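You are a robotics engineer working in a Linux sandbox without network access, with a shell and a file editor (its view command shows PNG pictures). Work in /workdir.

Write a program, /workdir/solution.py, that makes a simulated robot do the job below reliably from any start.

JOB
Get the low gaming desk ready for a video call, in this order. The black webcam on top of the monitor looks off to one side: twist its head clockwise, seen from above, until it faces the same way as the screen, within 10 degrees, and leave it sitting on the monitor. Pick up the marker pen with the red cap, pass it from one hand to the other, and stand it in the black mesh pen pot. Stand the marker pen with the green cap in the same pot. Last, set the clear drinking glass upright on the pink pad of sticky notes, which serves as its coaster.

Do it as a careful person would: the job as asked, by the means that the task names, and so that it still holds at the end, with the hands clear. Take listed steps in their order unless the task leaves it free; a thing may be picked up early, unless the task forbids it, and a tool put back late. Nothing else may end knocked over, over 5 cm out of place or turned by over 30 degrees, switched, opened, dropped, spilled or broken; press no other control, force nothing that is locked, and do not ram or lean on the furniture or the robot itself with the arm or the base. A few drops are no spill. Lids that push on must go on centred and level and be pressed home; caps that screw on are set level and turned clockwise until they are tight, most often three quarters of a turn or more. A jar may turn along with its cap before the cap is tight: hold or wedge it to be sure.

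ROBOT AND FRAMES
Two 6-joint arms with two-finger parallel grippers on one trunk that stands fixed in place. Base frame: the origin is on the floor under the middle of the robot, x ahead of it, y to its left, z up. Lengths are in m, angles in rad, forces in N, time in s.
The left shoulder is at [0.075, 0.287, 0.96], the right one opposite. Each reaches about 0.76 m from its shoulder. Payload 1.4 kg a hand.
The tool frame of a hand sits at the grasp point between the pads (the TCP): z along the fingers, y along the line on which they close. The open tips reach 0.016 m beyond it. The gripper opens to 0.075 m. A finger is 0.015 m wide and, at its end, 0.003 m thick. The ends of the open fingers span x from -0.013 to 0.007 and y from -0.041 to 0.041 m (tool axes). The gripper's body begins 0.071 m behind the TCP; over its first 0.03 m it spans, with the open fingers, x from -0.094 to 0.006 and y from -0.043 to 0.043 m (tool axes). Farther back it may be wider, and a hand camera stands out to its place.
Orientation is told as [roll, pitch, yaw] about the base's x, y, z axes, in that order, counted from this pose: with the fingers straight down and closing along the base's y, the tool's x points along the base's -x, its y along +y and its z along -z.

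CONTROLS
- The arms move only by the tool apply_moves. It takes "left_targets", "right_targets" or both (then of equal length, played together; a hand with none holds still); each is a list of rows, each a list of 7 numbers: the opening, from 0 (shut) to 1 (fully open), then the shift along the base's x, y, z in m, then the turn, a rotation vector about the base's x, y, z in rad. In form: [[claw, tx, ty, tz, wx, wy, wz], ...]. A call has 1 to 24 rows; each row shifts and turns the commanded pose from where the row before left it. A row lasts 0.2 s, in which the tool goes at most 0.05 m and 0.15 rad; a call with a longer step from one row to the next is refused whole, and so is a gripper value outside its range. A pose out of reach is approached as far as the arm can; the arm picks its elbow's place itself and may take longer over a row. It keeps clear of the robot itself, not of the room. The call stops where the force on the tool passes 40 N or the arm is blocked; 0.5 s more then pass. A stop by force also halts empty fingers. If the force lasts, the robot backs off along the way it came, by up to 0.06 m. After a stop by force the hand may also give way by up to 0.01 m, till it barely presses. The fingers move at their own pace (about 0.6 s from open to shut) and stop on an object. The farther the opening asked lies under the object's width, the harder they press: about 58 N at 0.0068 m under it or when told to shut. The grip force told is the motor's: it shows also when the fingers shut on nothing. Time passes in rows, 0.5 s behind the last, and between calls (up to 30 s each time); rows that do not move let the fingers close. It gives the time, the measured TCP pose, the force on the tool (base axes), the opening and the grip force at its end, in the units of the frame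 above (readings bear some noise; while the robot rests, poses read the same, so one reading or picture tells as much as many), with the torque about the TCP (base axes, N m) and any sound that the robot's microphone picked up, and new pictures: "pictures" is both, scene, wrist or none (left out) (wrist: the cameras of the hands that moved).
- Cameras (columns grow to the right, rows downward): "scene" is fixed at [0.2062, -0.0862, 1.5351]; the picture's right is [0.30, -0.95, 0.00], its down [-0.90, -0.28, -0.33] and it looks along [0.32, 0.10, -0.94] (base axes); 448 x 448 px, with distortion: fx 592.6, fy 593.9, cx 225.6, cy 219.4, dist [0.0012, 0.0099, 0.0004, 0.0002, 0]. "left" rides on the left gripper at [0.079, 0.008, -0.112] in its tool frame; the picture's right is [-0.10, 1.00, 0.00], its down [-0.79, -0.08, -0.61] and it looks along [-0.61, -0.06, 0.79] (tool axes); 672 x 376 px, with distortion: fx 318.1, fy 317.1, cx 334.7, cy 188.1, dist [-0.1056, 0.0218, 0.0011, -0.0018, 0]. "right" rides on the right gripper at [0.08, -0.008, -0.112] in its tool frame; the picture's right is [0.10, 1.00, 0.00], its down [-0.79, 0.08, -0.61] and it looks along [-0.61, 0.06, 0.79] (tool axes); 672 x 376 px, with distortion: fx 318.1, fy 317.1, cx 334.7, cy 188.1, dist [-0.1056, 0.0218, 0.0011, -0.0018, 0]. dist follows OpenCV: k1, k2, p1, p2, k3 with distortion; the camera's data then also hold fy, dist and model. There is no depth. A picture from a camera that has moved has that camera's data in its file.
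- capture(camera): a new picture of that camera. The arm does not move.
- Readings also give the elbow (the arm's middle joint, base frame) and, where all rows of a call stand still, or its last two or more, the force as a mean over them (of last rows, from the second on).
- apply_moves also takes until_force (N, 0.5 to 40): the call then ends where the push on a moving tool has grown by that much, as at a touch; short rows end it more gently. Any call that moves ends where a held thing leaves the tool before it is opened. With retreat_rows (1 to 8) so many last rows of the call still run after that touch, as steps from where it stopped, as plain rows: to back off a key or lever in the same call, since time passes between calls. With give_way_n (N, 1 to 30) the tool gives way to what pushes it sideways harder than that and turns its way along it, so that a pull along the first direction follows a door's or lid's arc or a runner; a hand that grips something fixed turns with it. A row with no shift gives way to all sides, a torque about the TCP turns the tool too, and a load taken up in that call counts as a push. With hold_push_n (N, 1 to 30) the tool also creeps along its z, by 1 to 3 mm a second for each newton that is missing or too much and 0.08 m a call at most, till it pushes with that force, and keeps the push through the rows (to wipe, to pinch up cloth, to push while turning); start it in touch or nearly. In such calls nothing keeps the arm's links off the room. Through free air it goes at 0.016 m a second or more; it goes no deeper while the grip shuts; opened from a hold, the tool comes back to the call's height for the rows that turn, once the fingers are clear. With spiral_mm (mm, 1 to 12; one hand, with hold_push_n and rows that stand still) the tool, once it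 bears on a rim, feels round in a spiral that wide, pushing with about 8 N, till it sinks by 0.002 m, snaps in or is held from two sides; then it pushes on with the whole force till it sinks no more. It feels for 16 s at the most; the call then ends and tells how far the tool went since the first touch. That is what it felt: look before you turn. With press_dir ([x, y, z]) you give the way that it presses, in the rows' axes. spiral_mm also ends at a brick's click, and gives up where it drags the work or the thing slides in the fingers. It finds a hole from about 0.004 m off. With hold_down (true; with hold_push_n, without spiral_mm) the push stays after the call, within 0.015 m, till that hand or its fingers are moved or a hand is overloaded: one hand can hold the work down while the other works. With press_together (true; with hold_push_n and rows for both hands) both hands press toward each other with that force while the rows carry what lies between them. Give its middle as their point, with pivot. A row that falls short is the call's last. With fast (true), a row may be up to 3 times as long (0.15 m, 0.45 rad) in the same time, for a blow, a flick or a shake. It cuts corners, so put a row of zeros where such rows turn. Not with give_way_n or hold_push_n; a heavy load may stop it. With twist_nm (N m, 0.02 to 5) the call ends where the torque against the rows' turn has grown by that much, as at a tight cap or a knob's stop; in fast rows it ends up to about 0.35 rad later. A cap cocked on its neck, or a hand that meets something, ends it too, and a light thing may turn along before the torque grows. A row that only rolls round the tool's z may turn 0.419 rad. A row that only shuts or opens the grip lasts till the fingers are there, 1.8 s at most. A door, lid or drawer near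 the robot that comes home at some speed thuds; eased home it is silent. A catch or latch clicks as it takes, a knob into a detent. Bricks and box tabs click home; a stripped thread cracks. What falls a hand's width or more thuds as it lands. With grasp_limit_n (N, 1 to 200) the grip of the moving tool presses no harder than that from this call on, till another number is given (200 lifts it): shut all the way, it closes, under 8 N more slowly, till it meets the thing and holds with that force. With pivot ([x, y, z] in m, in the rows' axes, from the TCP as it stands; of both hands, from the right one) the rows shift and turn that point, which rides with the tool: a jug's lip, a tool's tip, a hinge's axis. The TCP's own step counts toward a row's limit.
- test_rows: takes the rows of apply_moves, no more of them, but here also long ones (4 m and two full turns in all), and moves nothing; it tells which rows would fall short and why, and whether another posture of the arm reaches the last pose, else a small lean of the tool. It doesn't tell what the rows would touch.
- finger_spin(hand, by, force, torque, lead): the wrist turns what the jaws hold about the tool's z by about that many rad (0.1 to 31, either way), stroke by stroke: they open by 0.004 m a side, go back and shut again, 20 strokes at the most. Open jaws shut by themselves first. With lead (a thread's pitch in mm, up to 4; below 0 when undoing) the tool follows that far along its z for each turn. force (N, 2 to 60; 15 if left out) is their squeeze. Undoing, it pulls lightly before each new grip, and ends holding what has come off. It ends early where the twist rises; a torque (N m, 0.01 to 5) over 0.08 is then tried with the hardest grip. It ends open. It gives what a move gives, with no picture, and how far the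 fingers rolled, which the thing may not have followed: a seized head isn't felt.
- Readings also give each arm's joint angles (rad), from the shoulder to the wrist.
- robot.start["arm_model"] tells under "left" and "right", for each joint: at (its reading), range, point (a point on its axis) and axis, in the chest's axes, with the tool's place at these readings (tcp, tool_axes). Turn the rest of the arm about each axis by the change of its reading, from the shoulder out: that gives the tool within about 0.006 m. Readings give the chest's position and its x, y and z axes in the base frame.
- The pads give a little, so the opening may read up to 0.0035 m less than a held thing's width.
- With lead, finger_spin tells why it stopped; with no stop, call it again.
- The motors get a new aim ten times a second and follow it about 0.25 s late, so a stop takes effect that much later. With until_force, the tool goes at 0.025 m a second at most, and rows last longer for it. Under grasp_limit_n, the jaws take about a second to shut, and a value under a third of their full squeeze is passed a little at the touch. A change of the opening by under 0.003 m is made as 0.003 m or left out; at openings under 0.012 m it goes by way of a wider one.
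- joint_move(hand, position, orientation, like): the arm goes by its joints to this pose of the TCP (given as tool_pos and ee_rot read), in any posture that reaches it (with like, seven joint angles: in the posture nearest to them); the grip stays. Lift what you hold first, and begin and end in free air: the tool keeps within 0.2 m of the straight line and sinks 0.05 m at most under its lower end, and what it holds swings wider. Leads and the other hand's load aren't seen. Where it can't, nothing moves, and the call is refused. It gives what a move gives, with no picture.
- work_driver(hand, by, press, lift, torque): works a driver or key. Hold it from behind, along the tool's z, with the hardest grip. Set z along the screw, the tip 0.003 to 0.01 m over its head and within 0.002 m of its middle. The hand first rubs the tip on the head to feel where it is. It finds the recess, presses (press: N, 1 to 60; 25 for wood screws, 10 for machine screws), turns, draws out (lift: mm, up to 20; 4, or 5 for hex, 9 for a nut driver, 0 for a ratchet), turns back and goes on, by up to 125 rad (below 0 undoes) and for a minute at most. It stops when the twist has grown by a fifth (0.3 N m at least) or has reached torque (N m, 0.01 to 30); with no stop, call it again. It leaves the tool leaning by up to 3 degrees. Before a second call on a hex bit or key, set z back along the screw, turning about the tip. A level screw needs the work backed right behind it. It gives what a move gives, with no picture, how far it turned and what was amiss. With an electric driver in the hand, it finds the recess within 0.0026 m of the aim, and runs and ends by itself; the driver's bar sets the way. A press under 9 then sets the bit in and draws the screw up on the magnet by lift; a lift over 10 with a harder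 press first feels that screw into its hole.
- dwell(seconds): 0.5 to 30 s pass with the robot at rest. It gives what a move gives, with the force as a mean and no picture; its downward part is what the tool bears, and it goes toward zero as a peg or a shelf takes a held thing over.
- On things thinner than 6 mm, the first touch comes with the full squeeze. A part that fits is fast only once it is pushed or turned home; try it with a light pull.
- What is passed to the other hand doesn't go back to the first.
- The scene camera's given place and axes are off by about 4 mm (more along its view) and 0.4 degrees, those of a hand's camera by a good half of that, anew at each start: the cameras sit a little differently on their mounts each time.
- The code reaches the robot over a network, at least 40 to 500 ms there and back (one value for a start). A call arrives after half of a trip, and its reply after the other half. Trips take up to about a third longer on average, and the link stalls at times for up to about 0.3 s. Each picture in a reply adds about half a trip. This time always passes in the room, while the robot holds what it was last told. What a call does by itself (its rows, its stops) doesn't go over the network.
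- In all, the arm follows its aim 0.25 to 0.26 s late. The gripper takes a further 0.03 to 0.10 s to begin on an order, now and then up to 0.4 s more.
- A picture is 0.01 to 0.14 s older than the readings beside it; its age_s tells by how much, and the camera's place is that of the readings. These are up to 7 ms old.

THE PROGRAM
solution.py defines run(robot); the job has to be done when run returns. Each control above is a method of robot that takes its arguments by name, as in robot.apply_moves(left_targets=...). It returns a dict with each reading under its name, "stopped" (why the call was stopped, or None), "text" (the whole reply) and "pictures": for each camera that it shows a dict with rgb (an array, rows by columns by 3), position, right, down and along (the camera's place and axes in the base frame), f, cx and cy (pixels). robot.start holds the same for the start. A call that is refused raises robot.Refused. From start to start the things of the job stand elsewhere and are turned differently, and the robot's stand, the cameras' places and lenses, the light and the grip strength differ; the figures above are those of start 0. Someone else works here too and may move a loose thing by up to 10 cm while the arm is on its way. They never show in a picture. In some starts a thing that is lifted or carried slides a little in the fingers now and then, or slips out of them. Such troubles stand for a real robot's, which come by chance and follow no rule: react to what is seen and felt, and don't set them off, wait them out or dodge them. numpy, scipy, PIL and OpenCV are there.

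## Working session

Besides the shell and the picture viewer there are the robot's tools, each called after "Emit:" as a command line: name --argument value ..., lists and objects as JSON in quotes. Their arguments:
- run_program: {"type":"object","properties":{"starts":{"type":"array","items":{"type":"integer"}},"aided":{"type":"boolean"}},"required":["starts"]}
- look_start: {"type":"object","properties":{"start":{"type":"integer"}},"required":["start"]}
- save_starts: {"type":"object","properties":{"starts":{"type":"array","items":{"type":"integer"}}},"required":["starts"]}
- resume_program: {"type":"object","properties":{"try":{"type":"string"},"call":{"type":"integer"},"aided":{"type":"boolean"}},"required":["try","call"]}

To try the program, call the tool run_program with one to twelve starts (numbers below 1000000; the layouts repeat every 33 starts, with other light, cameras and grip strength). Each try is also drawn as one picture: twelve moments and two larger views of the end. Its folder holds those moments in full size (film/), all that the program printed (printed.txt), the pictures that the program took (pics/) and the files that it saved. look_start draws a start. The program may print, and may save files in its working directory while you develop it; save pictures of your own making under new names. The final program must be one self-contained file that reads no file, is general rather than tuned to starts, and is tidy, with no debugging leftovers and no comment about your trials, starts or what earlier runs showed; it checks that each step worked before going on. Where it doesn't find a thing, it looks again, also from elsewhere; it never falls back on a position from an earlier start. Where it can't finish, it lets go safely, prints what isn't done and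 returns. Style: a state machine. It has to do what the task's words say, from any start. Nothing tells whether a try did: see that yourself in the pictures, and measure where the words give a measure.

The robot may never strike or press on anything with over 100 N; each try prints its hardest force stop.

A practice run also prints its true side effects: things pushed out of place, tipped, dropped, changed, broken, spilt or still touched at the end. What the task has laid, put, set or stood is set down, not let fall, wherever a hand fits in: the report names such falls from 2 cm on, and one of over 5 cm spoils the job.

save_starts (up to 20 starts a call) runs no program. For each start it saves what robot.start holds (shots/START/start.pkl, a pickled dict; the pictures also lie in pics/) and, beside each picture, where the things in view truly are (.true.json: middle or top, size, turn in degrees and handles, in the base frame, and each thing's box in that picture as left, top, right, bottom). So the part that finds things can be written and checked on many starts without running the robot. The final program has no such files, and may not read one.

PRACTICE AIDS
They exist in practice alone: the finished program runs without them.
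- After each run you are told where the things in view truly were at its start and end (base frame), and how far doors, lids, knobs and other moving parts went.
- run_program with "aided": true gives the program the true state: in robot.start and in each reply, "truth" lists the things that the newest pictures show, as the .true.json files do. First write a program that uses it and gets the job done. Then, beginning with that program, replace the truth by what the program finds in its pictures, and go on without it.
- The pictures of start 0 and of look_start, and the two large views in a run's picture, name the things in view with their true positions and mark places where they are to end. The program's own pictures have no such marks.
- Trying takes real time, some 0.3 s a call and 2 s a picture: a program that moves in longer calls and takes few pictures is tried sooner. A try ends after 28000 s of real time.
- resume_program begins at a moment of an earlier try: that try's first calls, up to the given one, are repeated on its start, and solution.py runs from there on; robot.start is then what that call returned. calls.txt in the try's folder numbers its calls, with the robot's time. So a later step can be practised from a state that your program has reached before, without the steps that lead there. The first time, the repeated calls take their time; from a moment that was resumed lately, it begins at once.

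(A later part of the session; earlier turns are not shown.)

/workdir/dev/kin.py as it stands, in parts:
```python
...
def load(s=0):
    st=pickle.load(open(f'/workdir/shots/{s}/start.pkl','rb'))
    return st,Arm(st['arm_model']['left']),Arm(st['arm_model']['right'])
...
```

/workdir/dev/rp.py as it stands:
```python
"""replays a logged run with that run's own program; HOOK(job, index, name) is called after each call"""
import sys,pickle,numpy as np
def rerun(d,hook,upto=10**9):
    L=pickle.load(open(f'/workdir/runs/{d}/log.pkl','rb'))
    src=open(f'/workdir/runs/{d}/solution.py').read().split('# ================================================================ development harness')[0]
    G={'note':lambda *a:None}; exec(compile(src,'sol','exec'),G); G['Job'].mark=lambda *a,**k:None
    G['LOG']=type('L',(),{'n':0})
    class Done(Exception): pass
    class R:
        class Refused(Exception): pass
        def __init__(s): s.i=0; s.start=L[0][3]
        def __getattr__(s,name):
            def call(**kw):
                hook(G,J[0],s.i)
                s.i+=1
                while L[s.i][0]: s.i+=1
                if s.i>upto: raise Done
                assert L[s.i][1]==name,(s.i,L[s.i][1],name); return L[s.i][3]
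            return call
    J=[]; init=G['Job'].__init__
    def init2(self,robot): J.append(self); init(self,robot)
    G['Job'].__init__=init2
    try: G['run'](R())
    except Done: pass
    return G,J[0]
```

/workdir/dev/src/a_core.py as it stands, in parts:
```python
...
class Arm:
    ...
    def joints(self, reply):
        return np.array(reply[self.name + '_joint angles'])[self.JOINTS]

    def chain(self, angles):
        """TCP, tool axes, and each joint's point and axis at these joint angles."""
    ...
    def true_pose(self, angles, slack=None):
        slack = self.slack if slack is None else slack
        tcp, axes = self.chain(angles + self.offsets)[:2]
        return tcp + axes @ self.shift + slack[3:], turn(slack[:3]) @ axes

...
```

Emit:
run_program --starts '[24,35,39,68,72,38,43,40,101,105]' --aided true

```text
start 24: the program ran to its end; ended at 523 s after 380 calls; force stops 0; side effects: none; picture: runs/022_start24/film.png
truly, at the start (base frame, m): webcam head middle [0.563, 0.096, 0.739], turned to 40.0 degrees (shut -60.0, open 60.0); marker pen middle [0.343, 0.09, 0.409], turned -90.0 degrees; pen pot middle [0.352, -0.05, 0.357], turned -90.0 degrees; marker pen middle [0.367, 0.09, 0.409], turned -90.0 degrees; tumbler middle [0.355, 0.09, 0.354], turned -90.0 degrees; sticky notes middle [0.355, -0.145, 0.313], turned -90.0 degrees; webcam middle [0.569, 0.096, 0.695], turned -90.0 degrees
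truly, at the end (base frame, m): webcam head middle [0.563, 0.095, 0.739], turned to -1.4 degrees (shut -60.0, open 60.0); marker pen middle [0.342, -0.04, 0.377], turned 152.0 degrees; pen pot middle [0.352, -0.05, 0.357], turned -90.0 degrees; marker pen middle [0.335, -0.06, 0.378], turned 144.0 degrees; tumbler middle [0.361, -0.141, 0.364], turned -129.0 degrees; sticky notes middle [0.355, -0.145, 0.313], turned -90.0 degrees; headset middle [0.407, 0.303, 0.37], turned -90.0 degrees; webcam middle [0.569, 0.095, 0.695], turned -91.0 degrees; menu mouse button middle [0.458, -0.263, 0.334], slid to -0.0 (shut 0.0, open 0.001); scroll wheel middle [0.464, -0.247, 0.334], turned to -0.0 degrees (shut 0.0, open 360.0); headset volume wheel middle [0.354, 0.224, 0.336], turned to 120.0 degrees (shut 0.0, open 240.0); main mouse button middle [0.464, -0.231, 0.334], slid to -0.0 (shut 0.0, open 0.001); forward mouse button middle [0.441, -0.212, 0.33], slid to -0.0 (shut 0.0, open 0.001); mouse middle [0.429, -0.242, 0.329], turned -99.0 degrees; lamp cord middle [0.329, 0.464, 0.359]; keypad enter key middle [0.436, -0.169, 0.333], slid to -0.0 (shut 0.0, open 0.004)
truly, parts that move: webcam head turns from -60 (shut) to 60 (open) degrees: 40 at the start, -1.4 to 40 on the way, -1.4 at the end; monitor screen turns from -4 (shut) to 15 (open) degrees: -0 at the start, -0.2 to -0 on the way, -0.2 at the end; decimal key slides from 0 (shut) to 4 (open) mm: -0 at the start, -0 to -0 on the way, -0 at the end; keypad enter key slides from 0 (shut) to 4 (open) mm: -0 at the start, -0 to -0 on the way, -0 at the end; keypad zero key slides from 0 (shut) to 4 (open) mm: -0 at the start, -0 to -0 on the way, -0 at the end; keypad three key slides from 0 (shut) to 4 (open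) mm: -0 at the start, -0 to -0 on the way, -0 at the end; keypad two key slides from 0 (shut) to 4 (open) mm: -0 at the start, -0 to -0 on the way, -0 at the end; forward arrow key slides from 0 (shut) to 4 (open) mm: -0 at the start, -0 to -0 on the way, -0 at the end
The job is done.

start 35: the program ran to its end; ended at 553 s after 465 calls; force stops 0; side effects: none; picture: runs/022_start35/film.png
truly, at the start (base frame, m): webcam head middle [0.613, 0.096, 0.739], turned to 40.0 degrees (shut -60.0, open 60.0); marker pen middle [0.393, 0.09, 0.409], turned -90.0 degrees; pen pot middle [0.395, -0.037, 0.357], turned 178.0 degrees; marker pen middle [0.417, 0.09, 0.409], turned -90.0 degrees; tumbler middle [0.405, 0.09, 0.354], turned -90.0 degrees; sticky notes middle [0.405, -0.145, 0.313], turned -90.0 degrees; extension lead plug middle [0.359, 0.536, 0.76], turned -6.0 degrees; webcam middle [0.619, 0.096, 0.695], turned -90.0 degrees
truly, at the end (base frame, m): webcam head middle [0.612, 0.094, 0.739], turned to -1.2 degrees (shut -60.0, open 60.0); marker pen middle [0.389, -0.039, 0.374], turned 172.0 degrees; pen pot middle [0.395, -0.037, 0.357], turned 178.0 degrees; marker pen middle [0.387, -0.018, 0.378], turned 174.0 degrees; tumbler middle [0.412, -0.146, 0.364], turned -132.0 degrees; sticky notes middle [0.405, -0.145, 0.313], turned -90.0 degrees; lamp plug middle [0.309, 0.54, 0.5], turned -6.0 degrees; headset middle [0.457, 0.303, 0.37], turned -90.0 degrees; webcam middle [0.619, 0.094, 0.695], turned -91.0 degrees; headset volume wheel middle [0.404, 0.224, 0.336], turned to 120.0 degrees (shut 0.0, open 240.0); lamp cord middle [0.379, 0.464, 0.359]; menu mouse button middle [0.508, -0.263, 0.334], slid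 to -0.0 (shut 0.0, open 0.001); mouse middle [0.479, -0.242, 0.329], turned -99.0 degrees; control key middle [0.484, 0.191, 0.332], slid to -0.0 (shut 0.0, open 0.004); scroll wheel middle [0.514, -0.247, 0.334], turned to -0.0 degrees (shut 0.0, open 360.0); main mouse button middle [0.514, -0.231, 0.334], slid to -0.0 (shut 0.0, open 0.001)
truly, parts that move: webcam head turns from -60 (shut) to 60 (open) degrees: 40 at the start, -1.2 to 40.7 on the way, -1.2 at the end; monitor screen turns from -4 (shut) to 15 (open) degrees: -0 at the start, -0.2 to -0 on the way, -0.2 at the end; decimal key slides from 0 (shut) to 4 (open) mm: -0 at the start, -0 to -0 on the way, -0 at the end; keypad zero key slides from 0 (shut) to 4 (open) mm: -0 at the start, -0 to -0 on the way, -0 at the end; keypad enter key slides from 0 (shut) to 4 (open) mm: -0 at the start, -0 to -0 on the way, -0 at the end; forward arrow key slides from 0 (shut) to 4 (open) mm: -0 at the start, -0 to -0 on the way, -0 at the end; keypad three key slides from 0 (shut) to 4 (open) mm: -0 at the start, -0 to -0 on the way, -0 at the end; keypad two key slides from 0 (shut) to 4 (open) mm: -0 at the start, -0 to -0 on the way, -0 at the end
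The job is done.

start 39: the program ran to its end; ended at 554 s after 405 calls; force stops 0; side effects: none; picture: runs/022_start39/film.png
truly, at the start (base frame, m): webcam head middle [0.613, 0.096, 0.739], turned to 40.0 degrees (shut -60.0, open 60.0); marker pen middle [0.393, 0.09, 0.409], turned -90.0 degrees; pen pot middle [0.388, -0.033, 0.357], turned 3.0 degrees; marker pen middle [0.417, 0.09, 0.409], turned -90.0 degrees; tumbler middle [0.405, 0.09, 0.354], turned -90.0 degrees; sticky notes middle [0.405, -0.145, 0.313], turned -90.0 degrees; webcam middle [0.619, 0.096, 0.695], turned -90.0 degrees
truly, at the end (base frame, m): webcam head middle [0.613, 0.094, 0.739], turned to -1.0 degrees (shut -60.0, open 60.0); marker pen middle [0.373, -0.032, 0.378], turned -177.0 degrees; pen pot middle [0.388, -0.033, 0.357], turned 3.0 degrees; marker pen middle [0.378, -0.049, 0.379], turned -177.0 degrees; tumbler middle [0.408, -0.144, 0.364], turned -114.0 degrees; sticky notes middle [0.405, -0.145, 0.313], turned -90.0 degrees; lamp plug middle [0.309, 0.54, 0.5], turned -6.0 degrees; headset middle [0.457, 0.303, 0.37], turned -90.0 degrees; webcam middle [0.619, 0.095, 0.695], turned -90.0 degrees; lamp cord middle [0.379, 0.464, 0.359]; menu mouse button middle [0.508, -0.263, 0.334], slid to -0.0 (shut 0.0, open 0.001); mouse middle [0.479, -0.242, 0.329], turned -99.0 degrees; scroll wheel middle [0.514, -0.247, 0.334], turned to -0.0 degrees (shut 0.0, open 360.0); forward mouse button middle [0.491, -0.212, 0.33], slid to -0.0 (shut 0.0, open 0.001); main mouse button middle [0.514, -0.231, 0.334], slid to -0.0 (shut 0.0, open 0.001); control key middle [0.484, 0.191, 0.332], slid to -0.0 (shut 0.0, open 0.004)
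truly, parts that move: webcam head turns from -60 (shut) to 60 (open) degrees: 40 at the start, -1 to 40 on the way, -1 at the end; monitor screen turns from -4 (shut) to 15 (open) degrees: -0 at the start, -0.2 to -0 on the way, -0.2 at the end; decimal key slides from 0 (shut) to 4 (open) mm: -0 at the start, -0 to -0 on the way, -0 at the end; keypad enter key slides from 0 (shut) to 4 (open) mm: -0 at the start, -0 to -0 on the way, -0 at the end; keypad zero key slides from 0 (shut) to 4 (open) mm: -0 at the start, -0 to -0 on the way, -0 at the end; keypad three key slides from 0 (shut) to 4 (open) mm: -0 at the start, -0 to -0 on the way, -0 at the end; forward arrow key slides from 0 (shut) to 4 (open) mm: -0 at the start, -0 to -0 on the way, -0 at the end; keypad two key slides from 0 (shut) to 4 (open) mm: -0 at the start, -0 to -0 on the way, -0 at the end
The job is done.

start 68: the program ran to its end; ended at 668 s after 472 calls; force stops 0; side effects: none; picture: runs/022_start68/film.png
truly, at the start (base frame, m): webcam head middle [0.613, 0.096, 0.739], turned to 40.0 degrees (shut -60.0, open 60.0); marker pen middle [0.393, 0.09, 0.409], turned -90.0 degrees; pen pot middle [0.395, -0.037, 0.357], turned 178.0 degrees; marker pen middle [0.417, 0.09, 0.409], turned -90.0 degrees; tumbler middle [0.405, 0.09, 0.354], turned -90.0 degrees; sticky notes middle [0.405, -0.145, 0.313], turned -90.0 degrees; extension lead plug middle [0.359, 0.536, 0.76], turned -6.0 degrees; webcam middle [0.619, 0.096, 0.695], turned -90.0 degrees
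truly, at the end (base frame, m): webcam head middle [0.612, 0.093, 0.739], turned to -1.3 degrees (shut -60.0, open 60.0); marker pen middle [0.39, -0.043, 0.374], turned -163.0 degrees; pen pot middle [0.395, -0.037, 0.357], turned 178.0 degrees; marker pen middle [0.381, -0.026, 0.378], turned -162.0 degrees; tumbler middle [0.406, -0.146, 0.364], turned -129.0 degrees; sticky notes middle [0.405, -0.145, 0.313], turned -90.0 degrees; lamp plug middle [0.309, 0.54, 0.5], turned -6.0 degrees; headset middle [0.458, 0.303, 0.37], turned -90.0 degrees; webcam middle [0.619, 0.094, 0.695], turned -91.0 degrees; headset volume wheel middle [0.404, 0.224, 0.336], turned to 120.0 degrees (shut 0.0, open 240.0); lamp cord middle [0.379, 0.464, 0.359]; menu mouse button middle [0.508, -0.263, 0.334], slid to -0.0 (shut 0.0, open 0.001); mouse middle [0.479, -0.242, 0.329], turned -99.0 degrees; scroll wheel middle [0.514, -0.247, 0.334], turned to -0.0 degrees (shut 0.0, open 360.0); control key middle [0.484, 0.191, 0.332], slid to -0.0 (shut 0.0, open 0.004); main mouse button middle [0.514, -0.231, 0.334], slid to -0.0 (shut 0.0, open 0.001)
truly, parts that move: webcam head turns from -60 (shut) to 60 (open) degrees: 40 at the start, -1.3 to 40 on the way, -1.3 at the end; monitor screen turns from -4 (shut) to 15 (open) degrees: -0 at the start, -0.3 to -0 on the way, -0.3 at the end; decimal key slides from 0 (shut) to 4 (open) mm: -0 at the start, -0 to -0 on the way, -0 at the end; keypad zero key slides from 0 (shut) to 4 (open) mm: -0 at the start, -0 to -0 on the way, -0 at the end; keypad enter key slides from 0 (shut) to 4 (open) mm: -0 at the start, -0 to -0 on the way, -0 at the end; forward arrow key slides from 0 (shut) to 4 (open) mm: -0 at the start, -0 to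 -0 on the way, -0 at the end; keypad three key slides from 0 (shut) to 4 (open) mm: -0 at the start, -0 to -0 on the way, -0 at the end; keypad two key slides from 0 (shut) to 4 (open) mm: -0 at the start, -0 to -0 on the way, -0 at the end
The job is done.

start 72: the program ran to its end; ended at 606 s after 382 calls; force stops 0; side effects: none; picture: runs/022_start72/film.png
truly, at the start (base frame, m): webcam head middle [0.613, 0.096, 0.739], turned to 40.0 degrees (shut -60.0, open 60.0); marker pen middle [0.393, 0.09, 0.409], turned -90.0 degrees; pen pot middle [0.388, -0.033, 0.357], turned 3.0 degrees; marker pen middle [0.417, 0.09, 0.409], turned -90.0 degrees; tumbler middle [0.405, 0.09, 0.354], turned -90.0 degrees; sticky notes middle [0.405, -0.145, 0.313], turned -90.0 degrees; webcam middle [0.619, 0.096, 0.695], turned -90.0 degrees; extension lead plug middle [0.359, 0.536, 0.76], turned -6.0 degrees
truly, at the end (base frame, m): webcam head middle [0.613, 0.094, 0.739], turned to -0.1 degrees (shut -60.0, open 60.0); marker pen middle [0.373, -0.038, 0.378], turned -177.0 degrees; pen pot middle [0.388, -0.033, 0.357], turned 3.0 degrees; marker pen middle [0.379, -0.021, 0.376], turned 176.0 degrees; tumbler middle [0.408, -0.14, 0.364], turned -117.0 degrees; sticky notes middle [0.405, -0.145, 0.313], turned -90.0 degrees; lamp plug middle [0.309, 0.54, 0.5], turned -6.0 degrees; headset middle [0.457, 0.302, 0.37], turned -90.0 degrees; webcam middle [0.619, 0.094, 0.695], turned -90.0 degrees; headset volume wheel middle [0.404, 0.224, 0.336], turned to 120.0 degrees (shut 0.0, open 240.0); lamp cord middle [0.379, 0.464, 0.359]; menu mouse button middle [0.508, -0.263, 0.334], slid to -0.0 (shut 0.0, open 0.001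); mouse middle [0.479, -0.242, 0.329], turned -99.0 degrees; scroll wheel middle [0.514, -0.247, 0.334], turned to -0.0 degrees (shut 0.0, open 360.0); main mouse button middle [0.514, -0.231, 0.334], slid to -0.0 (shut 0.0, open 0.001); control key middle [0.484, 0.191, 0.332], slid to -0.0 (shut 0.0, open 0.004)
truly, parts that move: webcam head turns from -60 (shut) to 60 (open) degrees: 40 at the start, -0.1 to 40.1 on the way, -0.1 at the end; monitor screen turns from -4 (shut) to 15 (open) degrees: -0 at the start, -0.2 to -0 on the way, -0.2 at the end; decimal key slides from 0 (shut) to 4 (open) mm: -0 at the start, -0 to -0 on the way, -0 at the end; keypad zero key slides from 0 (shut) to 4 (open) mm: -0 at the start, -0 to -0 on the way, -0 at the end; keypad enter key slides from 0 (shut) to 4 (open) mm: -0 at the start, -0 to -0 on the way, -0 at the end; forward arrow key slides from 0 (shut) to 4 (open) mm: -0 at the start, -0 to -0 on the way, -0 at the end; keypad three key slides from 0 (shut) to 4 (open) mm: -0 at the start, -0 to -0 on the way, -0 at the end; keypad two key slides from 0 (shut) to 4 (open) mm: -0 at the start, -0 to -0 on the way, -0 at the end
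The job is done.

start 38: the program ran to its end; ended at 611 s after 375 calls; force stops 0; side effects: none; picture: runs/022_start38/film.png
truly, at the start (base frame, m): webcam head middle [0.563, 0.096, 0.739], turned to 40.0 degrees (shut -60.0, open 60.0); marker pen middle [0.343, 0.09, 0.409], turned -90.0 degrees; pen pot middle [0.341, -0.035, 0.357], turned 95.0 degrees; marker pen middle [0.367, 0.09, 0.409], turned -90.0 degrees; tumbler middle [0.355, 0.09, 0.354], turned -90.0 degrees; sticky notes middle [0.355, -0.145, 0.313], turned -90.0 degrees; webcam middle [0.569, 0.096, 0.695], turned -90.0 degrees
truly, at the end (base frame, m): webcam head middle [0.563, 0.096, 0.739], turned to -1.0 degrees (shut -60.0, open 60.0); marker pen middle [0.329, -0.032, 0.376], turned 150.0 degrees; pen pot middle [0.341, -0.035, 0.357], turned 95.0 degrees; marker pen middle [0.341, -0.016, 0.378], turned 153.0 degrees; tumbler middle [0.354, -0.145, 0.364], turned -130.0 degrees; sticky notes middle [0.355, -0.145, 0.313], turned -90.0 degrees; webcam middle [0.569, 0.096, 0.695], turned -90.0 degrees; headset middle [0.407, 0.303, 0.37], turned -90.0 degrees; headset volume wheel middle [0.354, 0.224, 0.336], turned to 120.0 degrees (shut 0.0, open 240.0); monitor screen middle [0.561, 0.04, 0.524], turned to -0.2 degrees (shut -4.0, open 15.0); menu mouse button middle [0.458, -0.263, 0.334], slid to -0.0 (shut 0.0, open 0.001); control key middle [0.434, 0.191, 0.332], slid to -0.0 (shut 0.0, open 0.004); scroll wheel middle [0.464, -0.247, 0.334], turned to -0.0 degrees (shut 0.0, open 360.0); mouse middle [0.429, -0.242, 0.329], turned -99.0 degrees; main mouse button middle [0.464, -0.231, 0.334], slid to -0.0 (shut 0.0, open 0.001);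 shift key middle [0.452, 0.182, 0.333], slid to -0.0 (shut 0.0, open 0.004)
truly, parts that move: webcam head turns from -60 (shut) to 60 (open) degrees: 40 at the start, -1 to 40 on the way, -1 at the end; monitor screen turns from -4 (shut) to 15 (open) degrees: -0 at the start, -0.2 to -0 on the way, -0.2 at the end; decimal key slides from 0 (shut) to 4 (open) mm: -0 at the start, -0 to -0 on the way, -0 at the end; keypad enter key slides from 0 (shut) to 4 (open) mm: -0 at the start, -0 to -0 on the way, -0 at the end; keypad zero key slides from 0 (shut) to 4 (open) mm: -0 at the start, -0 to -0 on the way, -0 at the end; keypad three key slides from 0 (shut) to 4 (open) mm: -0 at the start, -0 to -0 on the way, -0 at the end; forward arrow key slides from 0 (shut) to 4 (open) mm: -0 at the start, -0 to -0 on the way, -0 at the end; keypad two key slides from 0 (shut) to 4 (open) mm: -0 at the start, -0 to -0 on the way, -0 at the end
The job is done.

start 43: the program ran to its end; ended at 555 s after 295 calls; force stops 0; side effects: marker on the floor; marker was dropped, not set down; picture: runs/022_start43/film.png
truly, at the start (base frame, m): webcam head middle [0.563, 0.096, 0.739], turned to 40.0 degrees (shut -60.0, open 60.0); marker pen middle [0.343, 0.09, 0.409], turned -90.0 degrees; pen pot middle [0.352, -0.05, 0.357], turned -90.0 degrees; marker pen middle [0.367, 0.09, 0.409], turned -90.0 degrees; tumbler middle [0.355, 0.09, 0.354], turned -90.0 degrees; sticky notes middle [0.355, -0.145, 0.313], turned -90.0 degrees; webcam middle [0.569, 0.096, 0.695], turned -90.0 degrees
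truly, at the end (base frame, m): webcam head middle [0.563, 0.095, 0.739], turned to -1.9 degrees (shut -60.0, open 60.0); marker pen middle [0.277, 0.089, 0.01], turned -60.0 degrees; pen pot middle [0.352, -0.05, 0.357], turned -90.0 degrees; marker pen middle [0.342, 0.089, 0.41], turned -85.0 degrees; tumbler middle [0.355, 0.089, 0.354], turned -90.0 degrees; sticky notes middle [0.355, -0.145, 0.313], turned -90.0 degrees; webcam middle [0.569, 0.095, 0.695], turned -90.0 degrees; headset middle [0.407, 0.302, 0.37], turned -90.0 degrees; menu mouse button middle [0.458, -0.263, 0.334], slid to -0.0 (shut 0.0, open 0.001); scroll wheel middle [0.464, -0.247, 0.334], turned to -0.0 degrees (shut 0.0, open 360.0); mouse middle [0.429, -0.242, 0.329], turned -99.0 degrees; main mouse button middle [0.464, -0.231, 0.334], slid to -0.0 (shut 0.0, open 0.001); forward mouse button middle [0.441, -0.213, 0.33], slid to -0.0 (shut 0.0, open 0.001); monitor screen middle [0.561, 0.039, 0.524], turned to -0.2 degrees (shut -4.0, open 15.0); control key middle [0.434, 0.191, 0.332], slid to -0.0 (shut 0.0, open 0.004); lamp cord middle [0.329, 0.464, 0.359]
truly, parts that move: webcam head turns from -60 (shut) to 60 (open) degrees: 40 at the start, -1.9 to 40 on the way, -1.9 at the end; monitor screen turns from -4 (shut) to 15 (open) degrees: -0 at the start, -0.2 to -0 on the way, -0.2 at the end; decimal key slides from 0 (shut) to 4 (open) mm: -0 at the start, -0 to -0 on the way, -0 at the end; keypad enter key slides from 0 (shut) to 4 (open) mm: -0 at the start, -0 to -0 on the way, -0 at the end; keypad zero key slides from 0 (shut) to 4 (open) mm: -0 at the start, -0 to -0 on the way, -0 at the end; keypad three key slides from 0 (shut) to 4 (open) mm: -0 at the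 start, -0 to -0 on the way, -0 at the end; forward arrow key slides from 0 (shut) to 4 (open) mm: -0 at the start, -0 to -0 on the way, -0 at the end; keypad two key slides from 0 (shut) to 4 (open) mm: -0 at the start, -0 to -0 on the way, -0 at the end
pick_pen: the left hand is held back
find_pen: the pen was not found
find_pen: the pen was not found
find_pen: the pen was not found
find_pen: the pen was not found
find_pen: the pen was not found
find_pen: the pen was not found
Not done: pass the red pen over and stand it in the pot; stand the green pen in the pot; set the glass on the pad; take the hands clear

start 40: the program ran to its end; ended at 640 s after 720 calls; force stops 0; side effects: none; picture: runs/022_start40/film.png
truly, at the start (base frame, m): webcam head middle [0.513, 0.096, 0.739], turned to 40.0 degrees (shut -60.0, open 60.0); marker pen middle [0.293, 0.09, 0.409], turned -90.0 degrees; pen pot middle [0.29, -0.043, 0.357], turned -99.0 degrees; marker pen middle [0.317, 0.09, 0.409], turned -90.0 degrees; tumbler middle [0.305, 0.09, 0.354], turned -90.0 degrees; sticky notes middle [0.305, -0.145, 0.313], turned -90.0 degrees; webcam middle [0.519, 0.096, 0.695], turned -90.0 degrees
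truly, at the end (base frame, m): webcam head middle [0.512, 0.094, 0.739], turned to -0.5 degrees (shut -60.0, open 60.0); marker pen middle [0.283, -0.045, 0.374], turned 158.0 degrees; pen pot middle [0.29, -0.043, 0.357], turned -99.0 degrees; marker pen middle [0.287, -0.024, 0.378], turned 162.0 degrees; tumbler middle [0.288, 0.051, 0.354], turned -93.0 degrees; sticky notes middle [0.305, -0.145, 0.313], turned -90.0 degrees; webcam middle [0.519, 0.094, 0.695], turned -91.0 degrees; headset middle [0.357, 0.303, 0.37], turned -90.0 degrees; monitor screen middle [0.511, 0.039, 0.524], turned to -0.2 degrees (shut -4.0, open 15.0); menu mouse button middle [0.408, -0.263, 0.334], slid to -0.0 (shut 0.0, open 0.001); scroll wheel middle [0.414, -0.247, 0.334], turned to -0.0 degrees (shut 0.0, open 360.0); main mouse button middle [0.414, -0.231, 0.334], slid to -0.0 (shut 0.0, open 0.001); headset volume wheel middle [0.304, 0.224, 0.336], turned to 120.0 degrees (shut 0.0, open 240.0); lamp plug middle [0.209, 0.54, 0.5], turned -6.0 degrees; forward mouse button middle [0.391, -0.212, 0.33], slid to -0.0 (shut 0.0, open 0.001); mouse middle [0.379, -0.242, 0.329], turned -99.0 degrees
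truly, parts that move: webcam head turns from -60 (shut) to 60 (open) degrees: 40 at the start, -0.5 to 40 on the way, -0.5 at the end; monitor screen turns from -4 (shut) to 15 (open) degrees: -0 at the start, -0.2 to -0 on the way, -0.2 at the end; keypad enter key slides from 0 (shut) to 4 (open) mm: -0 at the start, -0 to -0 on the way, -0 at the end; decimal key slides from 0 (shut) to 4 (open) mm: -0 at the start, -0 to -0 on the way, -0 at the end; keypad three key slides from 0 (shut) to 4 (open) mm: -0 at the start, -0 to -0 on the way, -0 at the end; keypad zero key slides from 0 (shut) to 4 (open) mm: -0 at the start, -0 to -0 on the way, -0 at the end; keypad two key slides from 0 (shut) to 4 (open) mm: -0 at the start, -0 to -0 on the way, -0 at the end; keypad six key slides from 0 (shut) to 4 (open) mm: -0 at the start, -0 to -0 on the way, -0 at the end
pick_glass: the glass cannot be brought to the pad
pick_glass: the glass cannot be brought to the pad
pick_glass: the glass cannot be brought to the pad
pick_glass: the glass cannot be brought to the pad
pick_glass: the glass cannot be brought to the pad
pick_glass: the glass cannot be brought to the pad
Not done: set the glass on the pad; take the hands clear

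start 101: the program ran to its end; ended at 628 s after 478 calls; force stops 0; side effects: none; picture: runs/022_start101/film.png
truly, at the start (base frame, m): webcam head middle [0.613, 0.096, 0.739], turned to 40.0 degrees (shut -60.0, open 60.0); marker pen middle [0.393, 0.09, 0.409], turned -90.0 degrees; pen pot middle [0.395, -0.037, 0.357], turned 178.0 degrees; marker pen middle [0.417, 0.09, 0.409], turned -90.0 degrees; tumbler middle [0.405, 0.09, 0.354], turned -90.0 degrees; sticky notes middle [0.405, -0.145, 0.313], turned -90.0 degrees; extension lead plug middle [0.359, 0.536, 0.76], turned -6.0 degrees; webcam middle [0.619, 0.096, 0.695], turned -90.0 degrees
truly, at the end (base frame, m): webcam head middle [0.613, 0.094, 0.739], turned to -1.0 degrees (shut -60.0, open 60.0); marker pen middle [0.379, -0.038, 0.378], turned 164.0 degrees; pen pot middle [0.395, -0.037, 0.357], turned 178.0 degrees; marker pen middle [0.389, -0.021, 0.377], turned 161.0 degrees; tumbler middle [0.408, -0.145, 0.364], turned -130.0 degrees; sticky notes middle [0.405, -0.145, 0.313], turned -90.0 degrees; lamp plug middle [0.309, 0.54, 0.5], turned -6.0 degrees; headset middle [0.457, 0.303, 0.37], turned -90.0 degrees; webcam middle [0.619, 0.094, 0.694], turned -90.0 degrees; lamp cord middle [0.379, 0.464, 0.359]; menu mouse button middle [0.508, -0.263, 0.334], slid to -0.0 (shut 0.0, open 0.001); mouse middle [0.479, -0.242, 0.329], turned -99.0 degrees; scroll wheel middle [0.514, -0.247, 0.334], turned to -0.0 degrees (shut 0.0, open 360.0); control key middle [0.484, 0.191, 0.332], slid to -0.0 (shut 0.0, open 0.004); main mouse button middle [0.514, -0.231, 0.334], slid to -0.0 (shut 0.0, open 0.001); menu key middle [0.483, 0.168, 0.332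], slid to -0.0 (shut 0.0, open 0.004)
truly, parts that move: webcam head turns from -60 (shut) to 60 (open) degrees: 40 at the start, -1 to 40 on the way, -1 at the end; monitor screen turns from -4 (shut) to 15 (open) degrees: -0 at the start, -0.2 to -0 on the way, -0.2 at the end; decimal key slides from 0 (shut) to 4 (open) mm: -0 at the start, -0 to -0 on the way, -0 at the end; keypad zero key slides from 0 (shut) to 4 (open) mm: -0 at the start, -0 to -0 on the way, -0 at the end; keypad enter key slides from 0 (shut) to 4 (open) mm: -0 at the start, -0 to -0 on the way, -0 at the end; forward arrow key slides from 0 (shut) to 4 (open) mm: -0 at the start, -0 to -0 on the way, -0 at the end; keypad three key slides from 0 (shut) to 4 (open) mm: -0 at the start, -0 to -0 on the way, -0 at the end; keypad two key slides from 0 (shut) to 4 (open) mm: -0 at the start, -0 to -0 on the way, -0 at the end
find_webcam: the left hand is held back
The job is done.

start 105: the program ran to its end; ended at 536 s after 385 calls; force stops 0; side effects: none; picture: runs/022_start105/film.png
truly, at the start (base frame, m): webcam head middle [0.613, 0.096, 0.739], turned to 40.0 degrees (shut -60.0, open 60.0); marker pen middle [0.393, 0.09, 0.409], turned -90.0 degrees; pen pot middle [0.388, -0.033, 0.357], turned 3.0 degrees; marker pen middle [0.417, 0.09, 0.409], turned -90.0 degrees; tumbler middle [0.405, 0.09, 0.354], turned -90.0 degrees; sticky notes middle [0.405, -0.145, 0.313], turned -90.0 degrees; extension lead plug middle [0.359, 0.536, 0.76], turned -6.0 degrees; webcam middle [0.619, 0.096, 0.695], turned -90.0 degrees
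truly, at the end (base frame, m): webcam head middle [0.612, 0.094, 0.739], turned to -0.7 degrees (shut -60.0, open 60.0); marker pen middle [0.372, -0.036, 0.378], turned 167.0 degrees; pen pot middle [0.388, -0.033, 0.357], turned 3.0 degrees; marker pen middle [0.386, -0.02, 0.375], turned 163.0 degrees; tumbler middle [0.414, -0.142, 0.364], turned -122.0 degrees; sticky notes middle [0.406, -0.145, 0.313], turned -90.0 degrees; lamp plug middle [0.309, 0.54, 0.5], turned -6.0 degrees; headset middle [0.458, 0.303, 0.37], turned -90.0 degrees; webcam middle [0.619, 0.094, 0.695], turned -91.0 degrees; headset volume wheel middle [0.404, 0.224, 0.336], turned to 120.0 degrees (shut 0.0, open 240.0); lamp cord middle [0.379, 0.464, 0.359]; menu mouse button middle [0.508, -0.263, 0.334], slid to -0.0 (shut 0.0, open 0.001); mouse middle [0.479, -0.242, 0.329], turned -99.0 degrees; scroll wheel middle [0.514, -0.247, 0.334], turned to -0.0 degrees (shut 0.0, open 360.0); main mouse button middle [0.514, -0.231, 0.334], slid to -0.0 (shut 0.0, open 0.001); keypad enter key middle [0.486, -0.169, 0.333], slid to -0.0 (shut 0.0, open 0.004)
truly, parts that move: webcam head turns from -60 (shut) to 60 (open) degrees: 40 at the start, -0.7 to 40 on the way, -0.7 at the end; monitor screen turns from -4 (shut) to 15 (open) degrees: -0 at the start, -0.2 to -0 on the way, -0.2 at the end; decimal key slides from 0 (shut) to 4 (open) mm: -0 at the start, -0 to -0 on the way, -0 at the end; keypad enter key slides from 0 (shut) to 4 (open) mm: -0 at the start, -0 to -0 on the way, -0 at the end; keypad zero key slides from 0 (shut) to 4 (open) mm: -0 at the start, -0 to -0 on the way, -0 at the end; forward arrow key slides from 0 (shut) to 4 (open) mm: -0 at the start, -0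 to -0 on the way, -0 at the end; keypad three key slides from 0 (shut) to 4 (open) mm: -0 at the start, -0 to -0 on the way, -0 at the end; keypad two key slides from 0 (shut) to 4 (open) mm: -0 at the start, -0 to -0 on the way, -0 at the end
The job is done.
```

```bash
cd /workdir; grep -h "^misses" runs/022*/notes.txt; sed -n '/^== find_pen/,$p' runs/022_start43/notes.txt | head -10 | cut -c1-200;  grep -h "^plan\|^seek glass\|^check\|^survey" runs/022_start40/notes.txt | head -8| cut -c1-200; grep -h "^plan r" runs/022*/notes.txt | cut -c1-30 | tr '\n' ' '; grep -B3 -A2 TROUBLE runs/022_start101/notes.txt | cut -c1-200
```

```text
misses [(7.8, 7.8, 127), (8.8, 8.8, 157), (50.3, 50.3, 60)] [(8.8, 8.8, 157), (4.3, 11.1, 66), (50.3, 50.3, 60)]
misses [(5.0, 5.0, 51), (5.3, 5.3, 11), (5.5, 5.5, 341)] [(5.0, 5.0, 51), (5.3, 5.3, 11), (5.5, 5.5, 341)]
misses [(5.9, 5.9, 337), (6.0, 6.0, 294), (10.7, 10.7, 54)] [(5.9, 5.9, 337), (6.0, 6.0, 294), (10.7, 10.7, 54)]
misses [(7.4, 7.4, 318), (7.5, 7.5, 74), (8.5, 8.5, 324)] [(7.4, 7.4, 318), (7.5, 7.5, 74), (8.5, 8.5, 324)]
misses [(5.0, 5.0, 337), (5.2, 5.2, 371), (5.6, 5.6, 72)] [(5.0, 5.0, 337), (5.2, 5.2, 371), (5.6, 5.6, 72)]
misses [(6.1, 6.1, 313), (7.5, 7.5, 360), (8.5, 8.0, 59)] [(6.1, 6.1, 313), (7.5, 7.5, 360), (8.5, 8.0, 59)]
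misses [(5.9, 5.9, 661), (7.4, 7.4, 118), (9.3, 9.3, 184)] [(5.9, 5.9, 661), (7.4, 7.4, 118), (9.3, 9.3, 184)]
misses [(6.3, 6.3, 76), (14.2, 14.2, 77), (30.7, 30.7, 78)] [(6.3, 6.3, 76), (14.2, 14.2, 77), (30.7, 30.7, 78)]
misses [(5.7, 5.7, 304), (5.9, 5.9, 447), (7.9, 7.9, 306)] [(5.7, 5.7, 304), (5.9, 5.9, 447), (7.9, 7.9, 306)]
misses [(6.8, 6.8, 355), (7.0, 7.0, 82), (11.9, 11.3, 55)] [(6.8, 6.8, 355), (7.0, 7.0, 82), (11.9, 11.3, 55)]
== find_pen call 59
seek pen [327.7  88.3 412.7] [  0.7 -57.3  -0.8] 1.04
== pick_pen call 65
near [ 327.4   88.1  412.7    3.9 -999.9  -16.5] [1.02]
near [ 327.3   88.3  412.7    3.8 -999.8  -17.5] [0.96]
TROUBLE the left hand is held back
trouble l [351.2  89.9 435.8] w 23.8 g 0.1 mar[357,87,410] y-89 t75 mar[374,87,410] y-89 t38
trouble r [ 342.9 -317.3  865.9] w 4.0 g 0.0 mar[346,87,411] y-89 t53 mar[374,88,410] y-90 t34
trouble l [351.2  89.9 435.8] w 23.8 g 0.1 mar[328,89,410] y-93 t49 mar[358,89,411] y-87 t75
== recover call 81
survey [474.2   2.5 538.4] [ 277.7 -140.5  325.3] 0.9 [264.8 -38.9 410.2] 0.63 [281.   93.3 404.2] [270.1  94.4 412.6] [294.2  94.3 411.7]
check [263.  -38.7 410.2] 0.51 [ 255.4  -40.2  380.1 -454.5  239.   858.1] 0.8 1.0
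checked r [225.  -40.1 579.9] w 74.4 g 0.0 mar[284,-43,374] y155 t60 mar[317,90,409] y-90 t0
check [262.7 -38.3 410.2] 0.49 [ 260.4  -15.5  384.9 -330.7  165.3  929.1] 0.62 0.94
checked r [216.9 -45.  578.9] w 74.7 g 0.1 mar[283,-45,374] y158 t60 mar[287,-24,378] y162 t67
seek glass [278.6  94.4 404.2] [] 0.65
plan left [ 0. 25.  7.] [263.6  53.7 404.2] 0.0
seek glass [264.4  54.3 404.2] [] 0.54
plan right [37.5 35.   2. ] [  plan right [30. 35.  7.] [ 382 plan right [45. 25.  7.] [ 329 plan right [45. 35. -3.] [ 394 plan right [45. 30.  7.] [ 348 plan right [30. 35.  7.] [ 381 plan right [37.5 35.   2. ] [  plan right [30. 35.  7.] [ 382 head [608.2 101.9 738.1] 39.9 [0.65, 0.75, 0.06, 0.65]
hgrip l [607.7 101.7 743.1] w 26.8 g 14.4 miss [-1.  -1.1 -1.   0.3  0.1 -0.4] web[610,94,740] now 39.9 web[620,95,696] y-90 t2
== find_webcam call 59
TROUBLE the left hand is held back
trouble l [544.1 128.5 872.3] w 74.6 g 0.0 mar[393,90,409] y-90 t0 mar[417,90,409] y-90 t0
trouble r [ 351.2 -318.4  864.8] w 4.0 g 0.0 mar[393,90,409] y-90 t0 mar[417,90,409] y-90 t0
```

```bash
cd /workdir/dev; cat > t14.py <<'E'
from rp import *
np.set_printoptions(precision=3,suppress=True,linewidth=200)
def show(d,a,b):
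    L=pickle.load(open(f'/workdir/runs/{d}/log.pkl','rb')); st={}
    def hook(G,j,i):
        if a-1<=i<=b: st[i]=j.left.command.copy()
    G,j=rerun(d,hook,b+1); arm=j.left.arm
    keys=sorted(st)
    for i in keys:
        k=next((k for k in range(i+1,len(L)) if not L[k][0]))
        if L[k][1]=='apply_moves':
            r=L[k][3]; q=arm.joints(r); x,_,z=(np.linspace(*arm.chain(q)[2][2:4],20)-arm.chest).T
            print(k,len(L[k][2]['left_targets']),'cmd',st[i],'q',q,'tcp',(arm.true_pose(q)[0]*1e3).round(),'F',r['left_wrist_force'],'room',np.hypot(np.maximum(x-0.158,0),np.maximum(np.abs(z+0.118)-0.022,0))[[0]].round(3))
    print(np.degrees(arm.offsets))
    return L
show('022_start43',66,77); L=show('022_start101',56,59); print(np.array(L[59][2]['left_targets'])[:,1:].round(3).tolist()[:4], L[59][3]['clock']-L[58][3]['clock'])
E
python3 t14.py
```

```text
Traceback (most recent call last):
  File "/workdir/dev/t14.py", line 16, in <module>
    show('022_start43',66,77); L=show('022_start101',56,59); print(np.array(L[59][2]['left_targets'])[:,1:].round(3).tolist()[:4], L[59][3]['clock']-L[58][3]['clock'])
    ~~~~^^^^^^^^^^^^^^^^^^^^^
  File "/workdir/dev/t14.py", line 7, in show
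    G,j=rerun(d,hook,b+1); arm=j.left.arm
        ~~~~~^^^^^^^^^^^^
  File "/workdir/dev/rp.py", line 23, in rerun
    try: G['run'](R())
         ~~~~~~~~^^^^^
  File "sol", line 1371, in run
  File "sol", line 929, in survey
  File "sol", line 876, in travel
  File "sol", line 744, in move
NameError: name 'MISSES' is not defined
```

```bash
cd /workdir/dev; ls; wc -l src/*; cat rp.py; cat t14.py
```

```text
a.png
b.png
ba.pkl
ba.py
ba2.py
ba3.py
baS.pkl
base.py
build.sh
dbg.py
e1.py
e2.py
e3.py
e4.py
e5.py
e6.py
ed.py
f.py
fing.py
g010.pkl
harness.py
kin.py
kp.py
lag.py
lag2.py
lib.py
m.py
mem.py
mont.py
off.py
off2.py
off3.py
r4.py
r5.py
r6.py
r7.py
r8.py
reach1.py
reach2.py
reach3.py
rp.py
scene0.png
scene1.png
scene2.png
src
src_014
src_019
summ.py
t1.py
t10.py
t11.py
t12.py
t13.py
t14.py
t15.py
t16.py
t2.py
t3.py
t4.py
t5.py
t6.py
t7.py
t8.py
t9.py
v.py
v005.pkl
v007.pkl
w.py
why.py
x1.py
x2.py
x3.py
x4.py
x5.py
x6.py
  346 src/a_core.py
  261 src/b_find.py
  174 src/c_move.py
  594 src/d_job.py
 1375 total
"""replays a logged run with that run's own program; HOOK(job, index, name) is called after each call"""
import sys,pickle,numpy as np
def rerun(d,hook,upto=10**9):
    L=pickle.load(open(f'/workdir/runs/{d}/log.pkl','rb'))
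    src=open(f'/workdir/runs/{d}/solution.py').read().split('# ================================================================ development harness')[0]
    G={'note':lambda *a:None}; exec(compile(src,'sol','exec'),G); G['Job'].mark=lambda *a,**k:None
    G['LOG']=type('L',(),{'n':0})
    class Done(Exception): pass
    class R:
        class Refused(Exception): pass
        def __init__(s): s.i=0; s.start=L[0][3]
        def __getattr__(s,name):
            def call(**kw):
                hook(G,J[0],s.i)
                s.i+=1
                while L[s.i][0]: s.i+=1
                if s.i>upto: raise Done
                assert L[s.i][1]==name,(s.i,L[s.i][1],name); return L[s.i][3]
            return call
    J=[]; init=G['Job'].__init__
    def init2(self,robot): J.append(self); init(self,robot)
    G['Job'].__init__=init2
    try: G['run'](R())
    except Done: pass
    return G,J[0]
from rp import *
np.set_printoptions(precision=3,suppress=True,linewidth=200)
def show(d,a,b):
    L=pickle.load(open(f'/workdir/runs/{d}/log.pkl','rb')); st={}
    def hook(G,j,i):
        if a-1<=i<=b: st[i]=j.left.command.copy()
    G,j=rerun(d,hook,b+1); arm=j.left.arm
    keys=sorted(st)
    for i in keys:
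        k=next((k for k in range(i+1,len(L)) if not L[k][0]))
        if L[k][1]=='apply_moves':
            r=L[k][3]; q=arm.joints(r); x,_,z=(np.linspace(*arm.chain(q)[2][2:4],20)-arm.chest).T
            print(k,len(L[k][2]['left_targets']),'cmd',st[i],'q',q,'tcp',(arm.true_pose(q)[0]*1e3).round(),'F',r['left_wrist_force'],'room',np.hypot(np.maximum(x-0.158,0),np.maximum(np.abs(z+0.118)-0.022,0))[[0]].round(3))
    print(np.degrees(arm.offsets))
    return L
show('022_start43',66,77); L=show('022_start101',56,59); print(np.array(L[59][2]['left_targets'])[:,1:].round(3).tolist()[:4], L[59][3]['clock']-L[58][3]['clock'])
```

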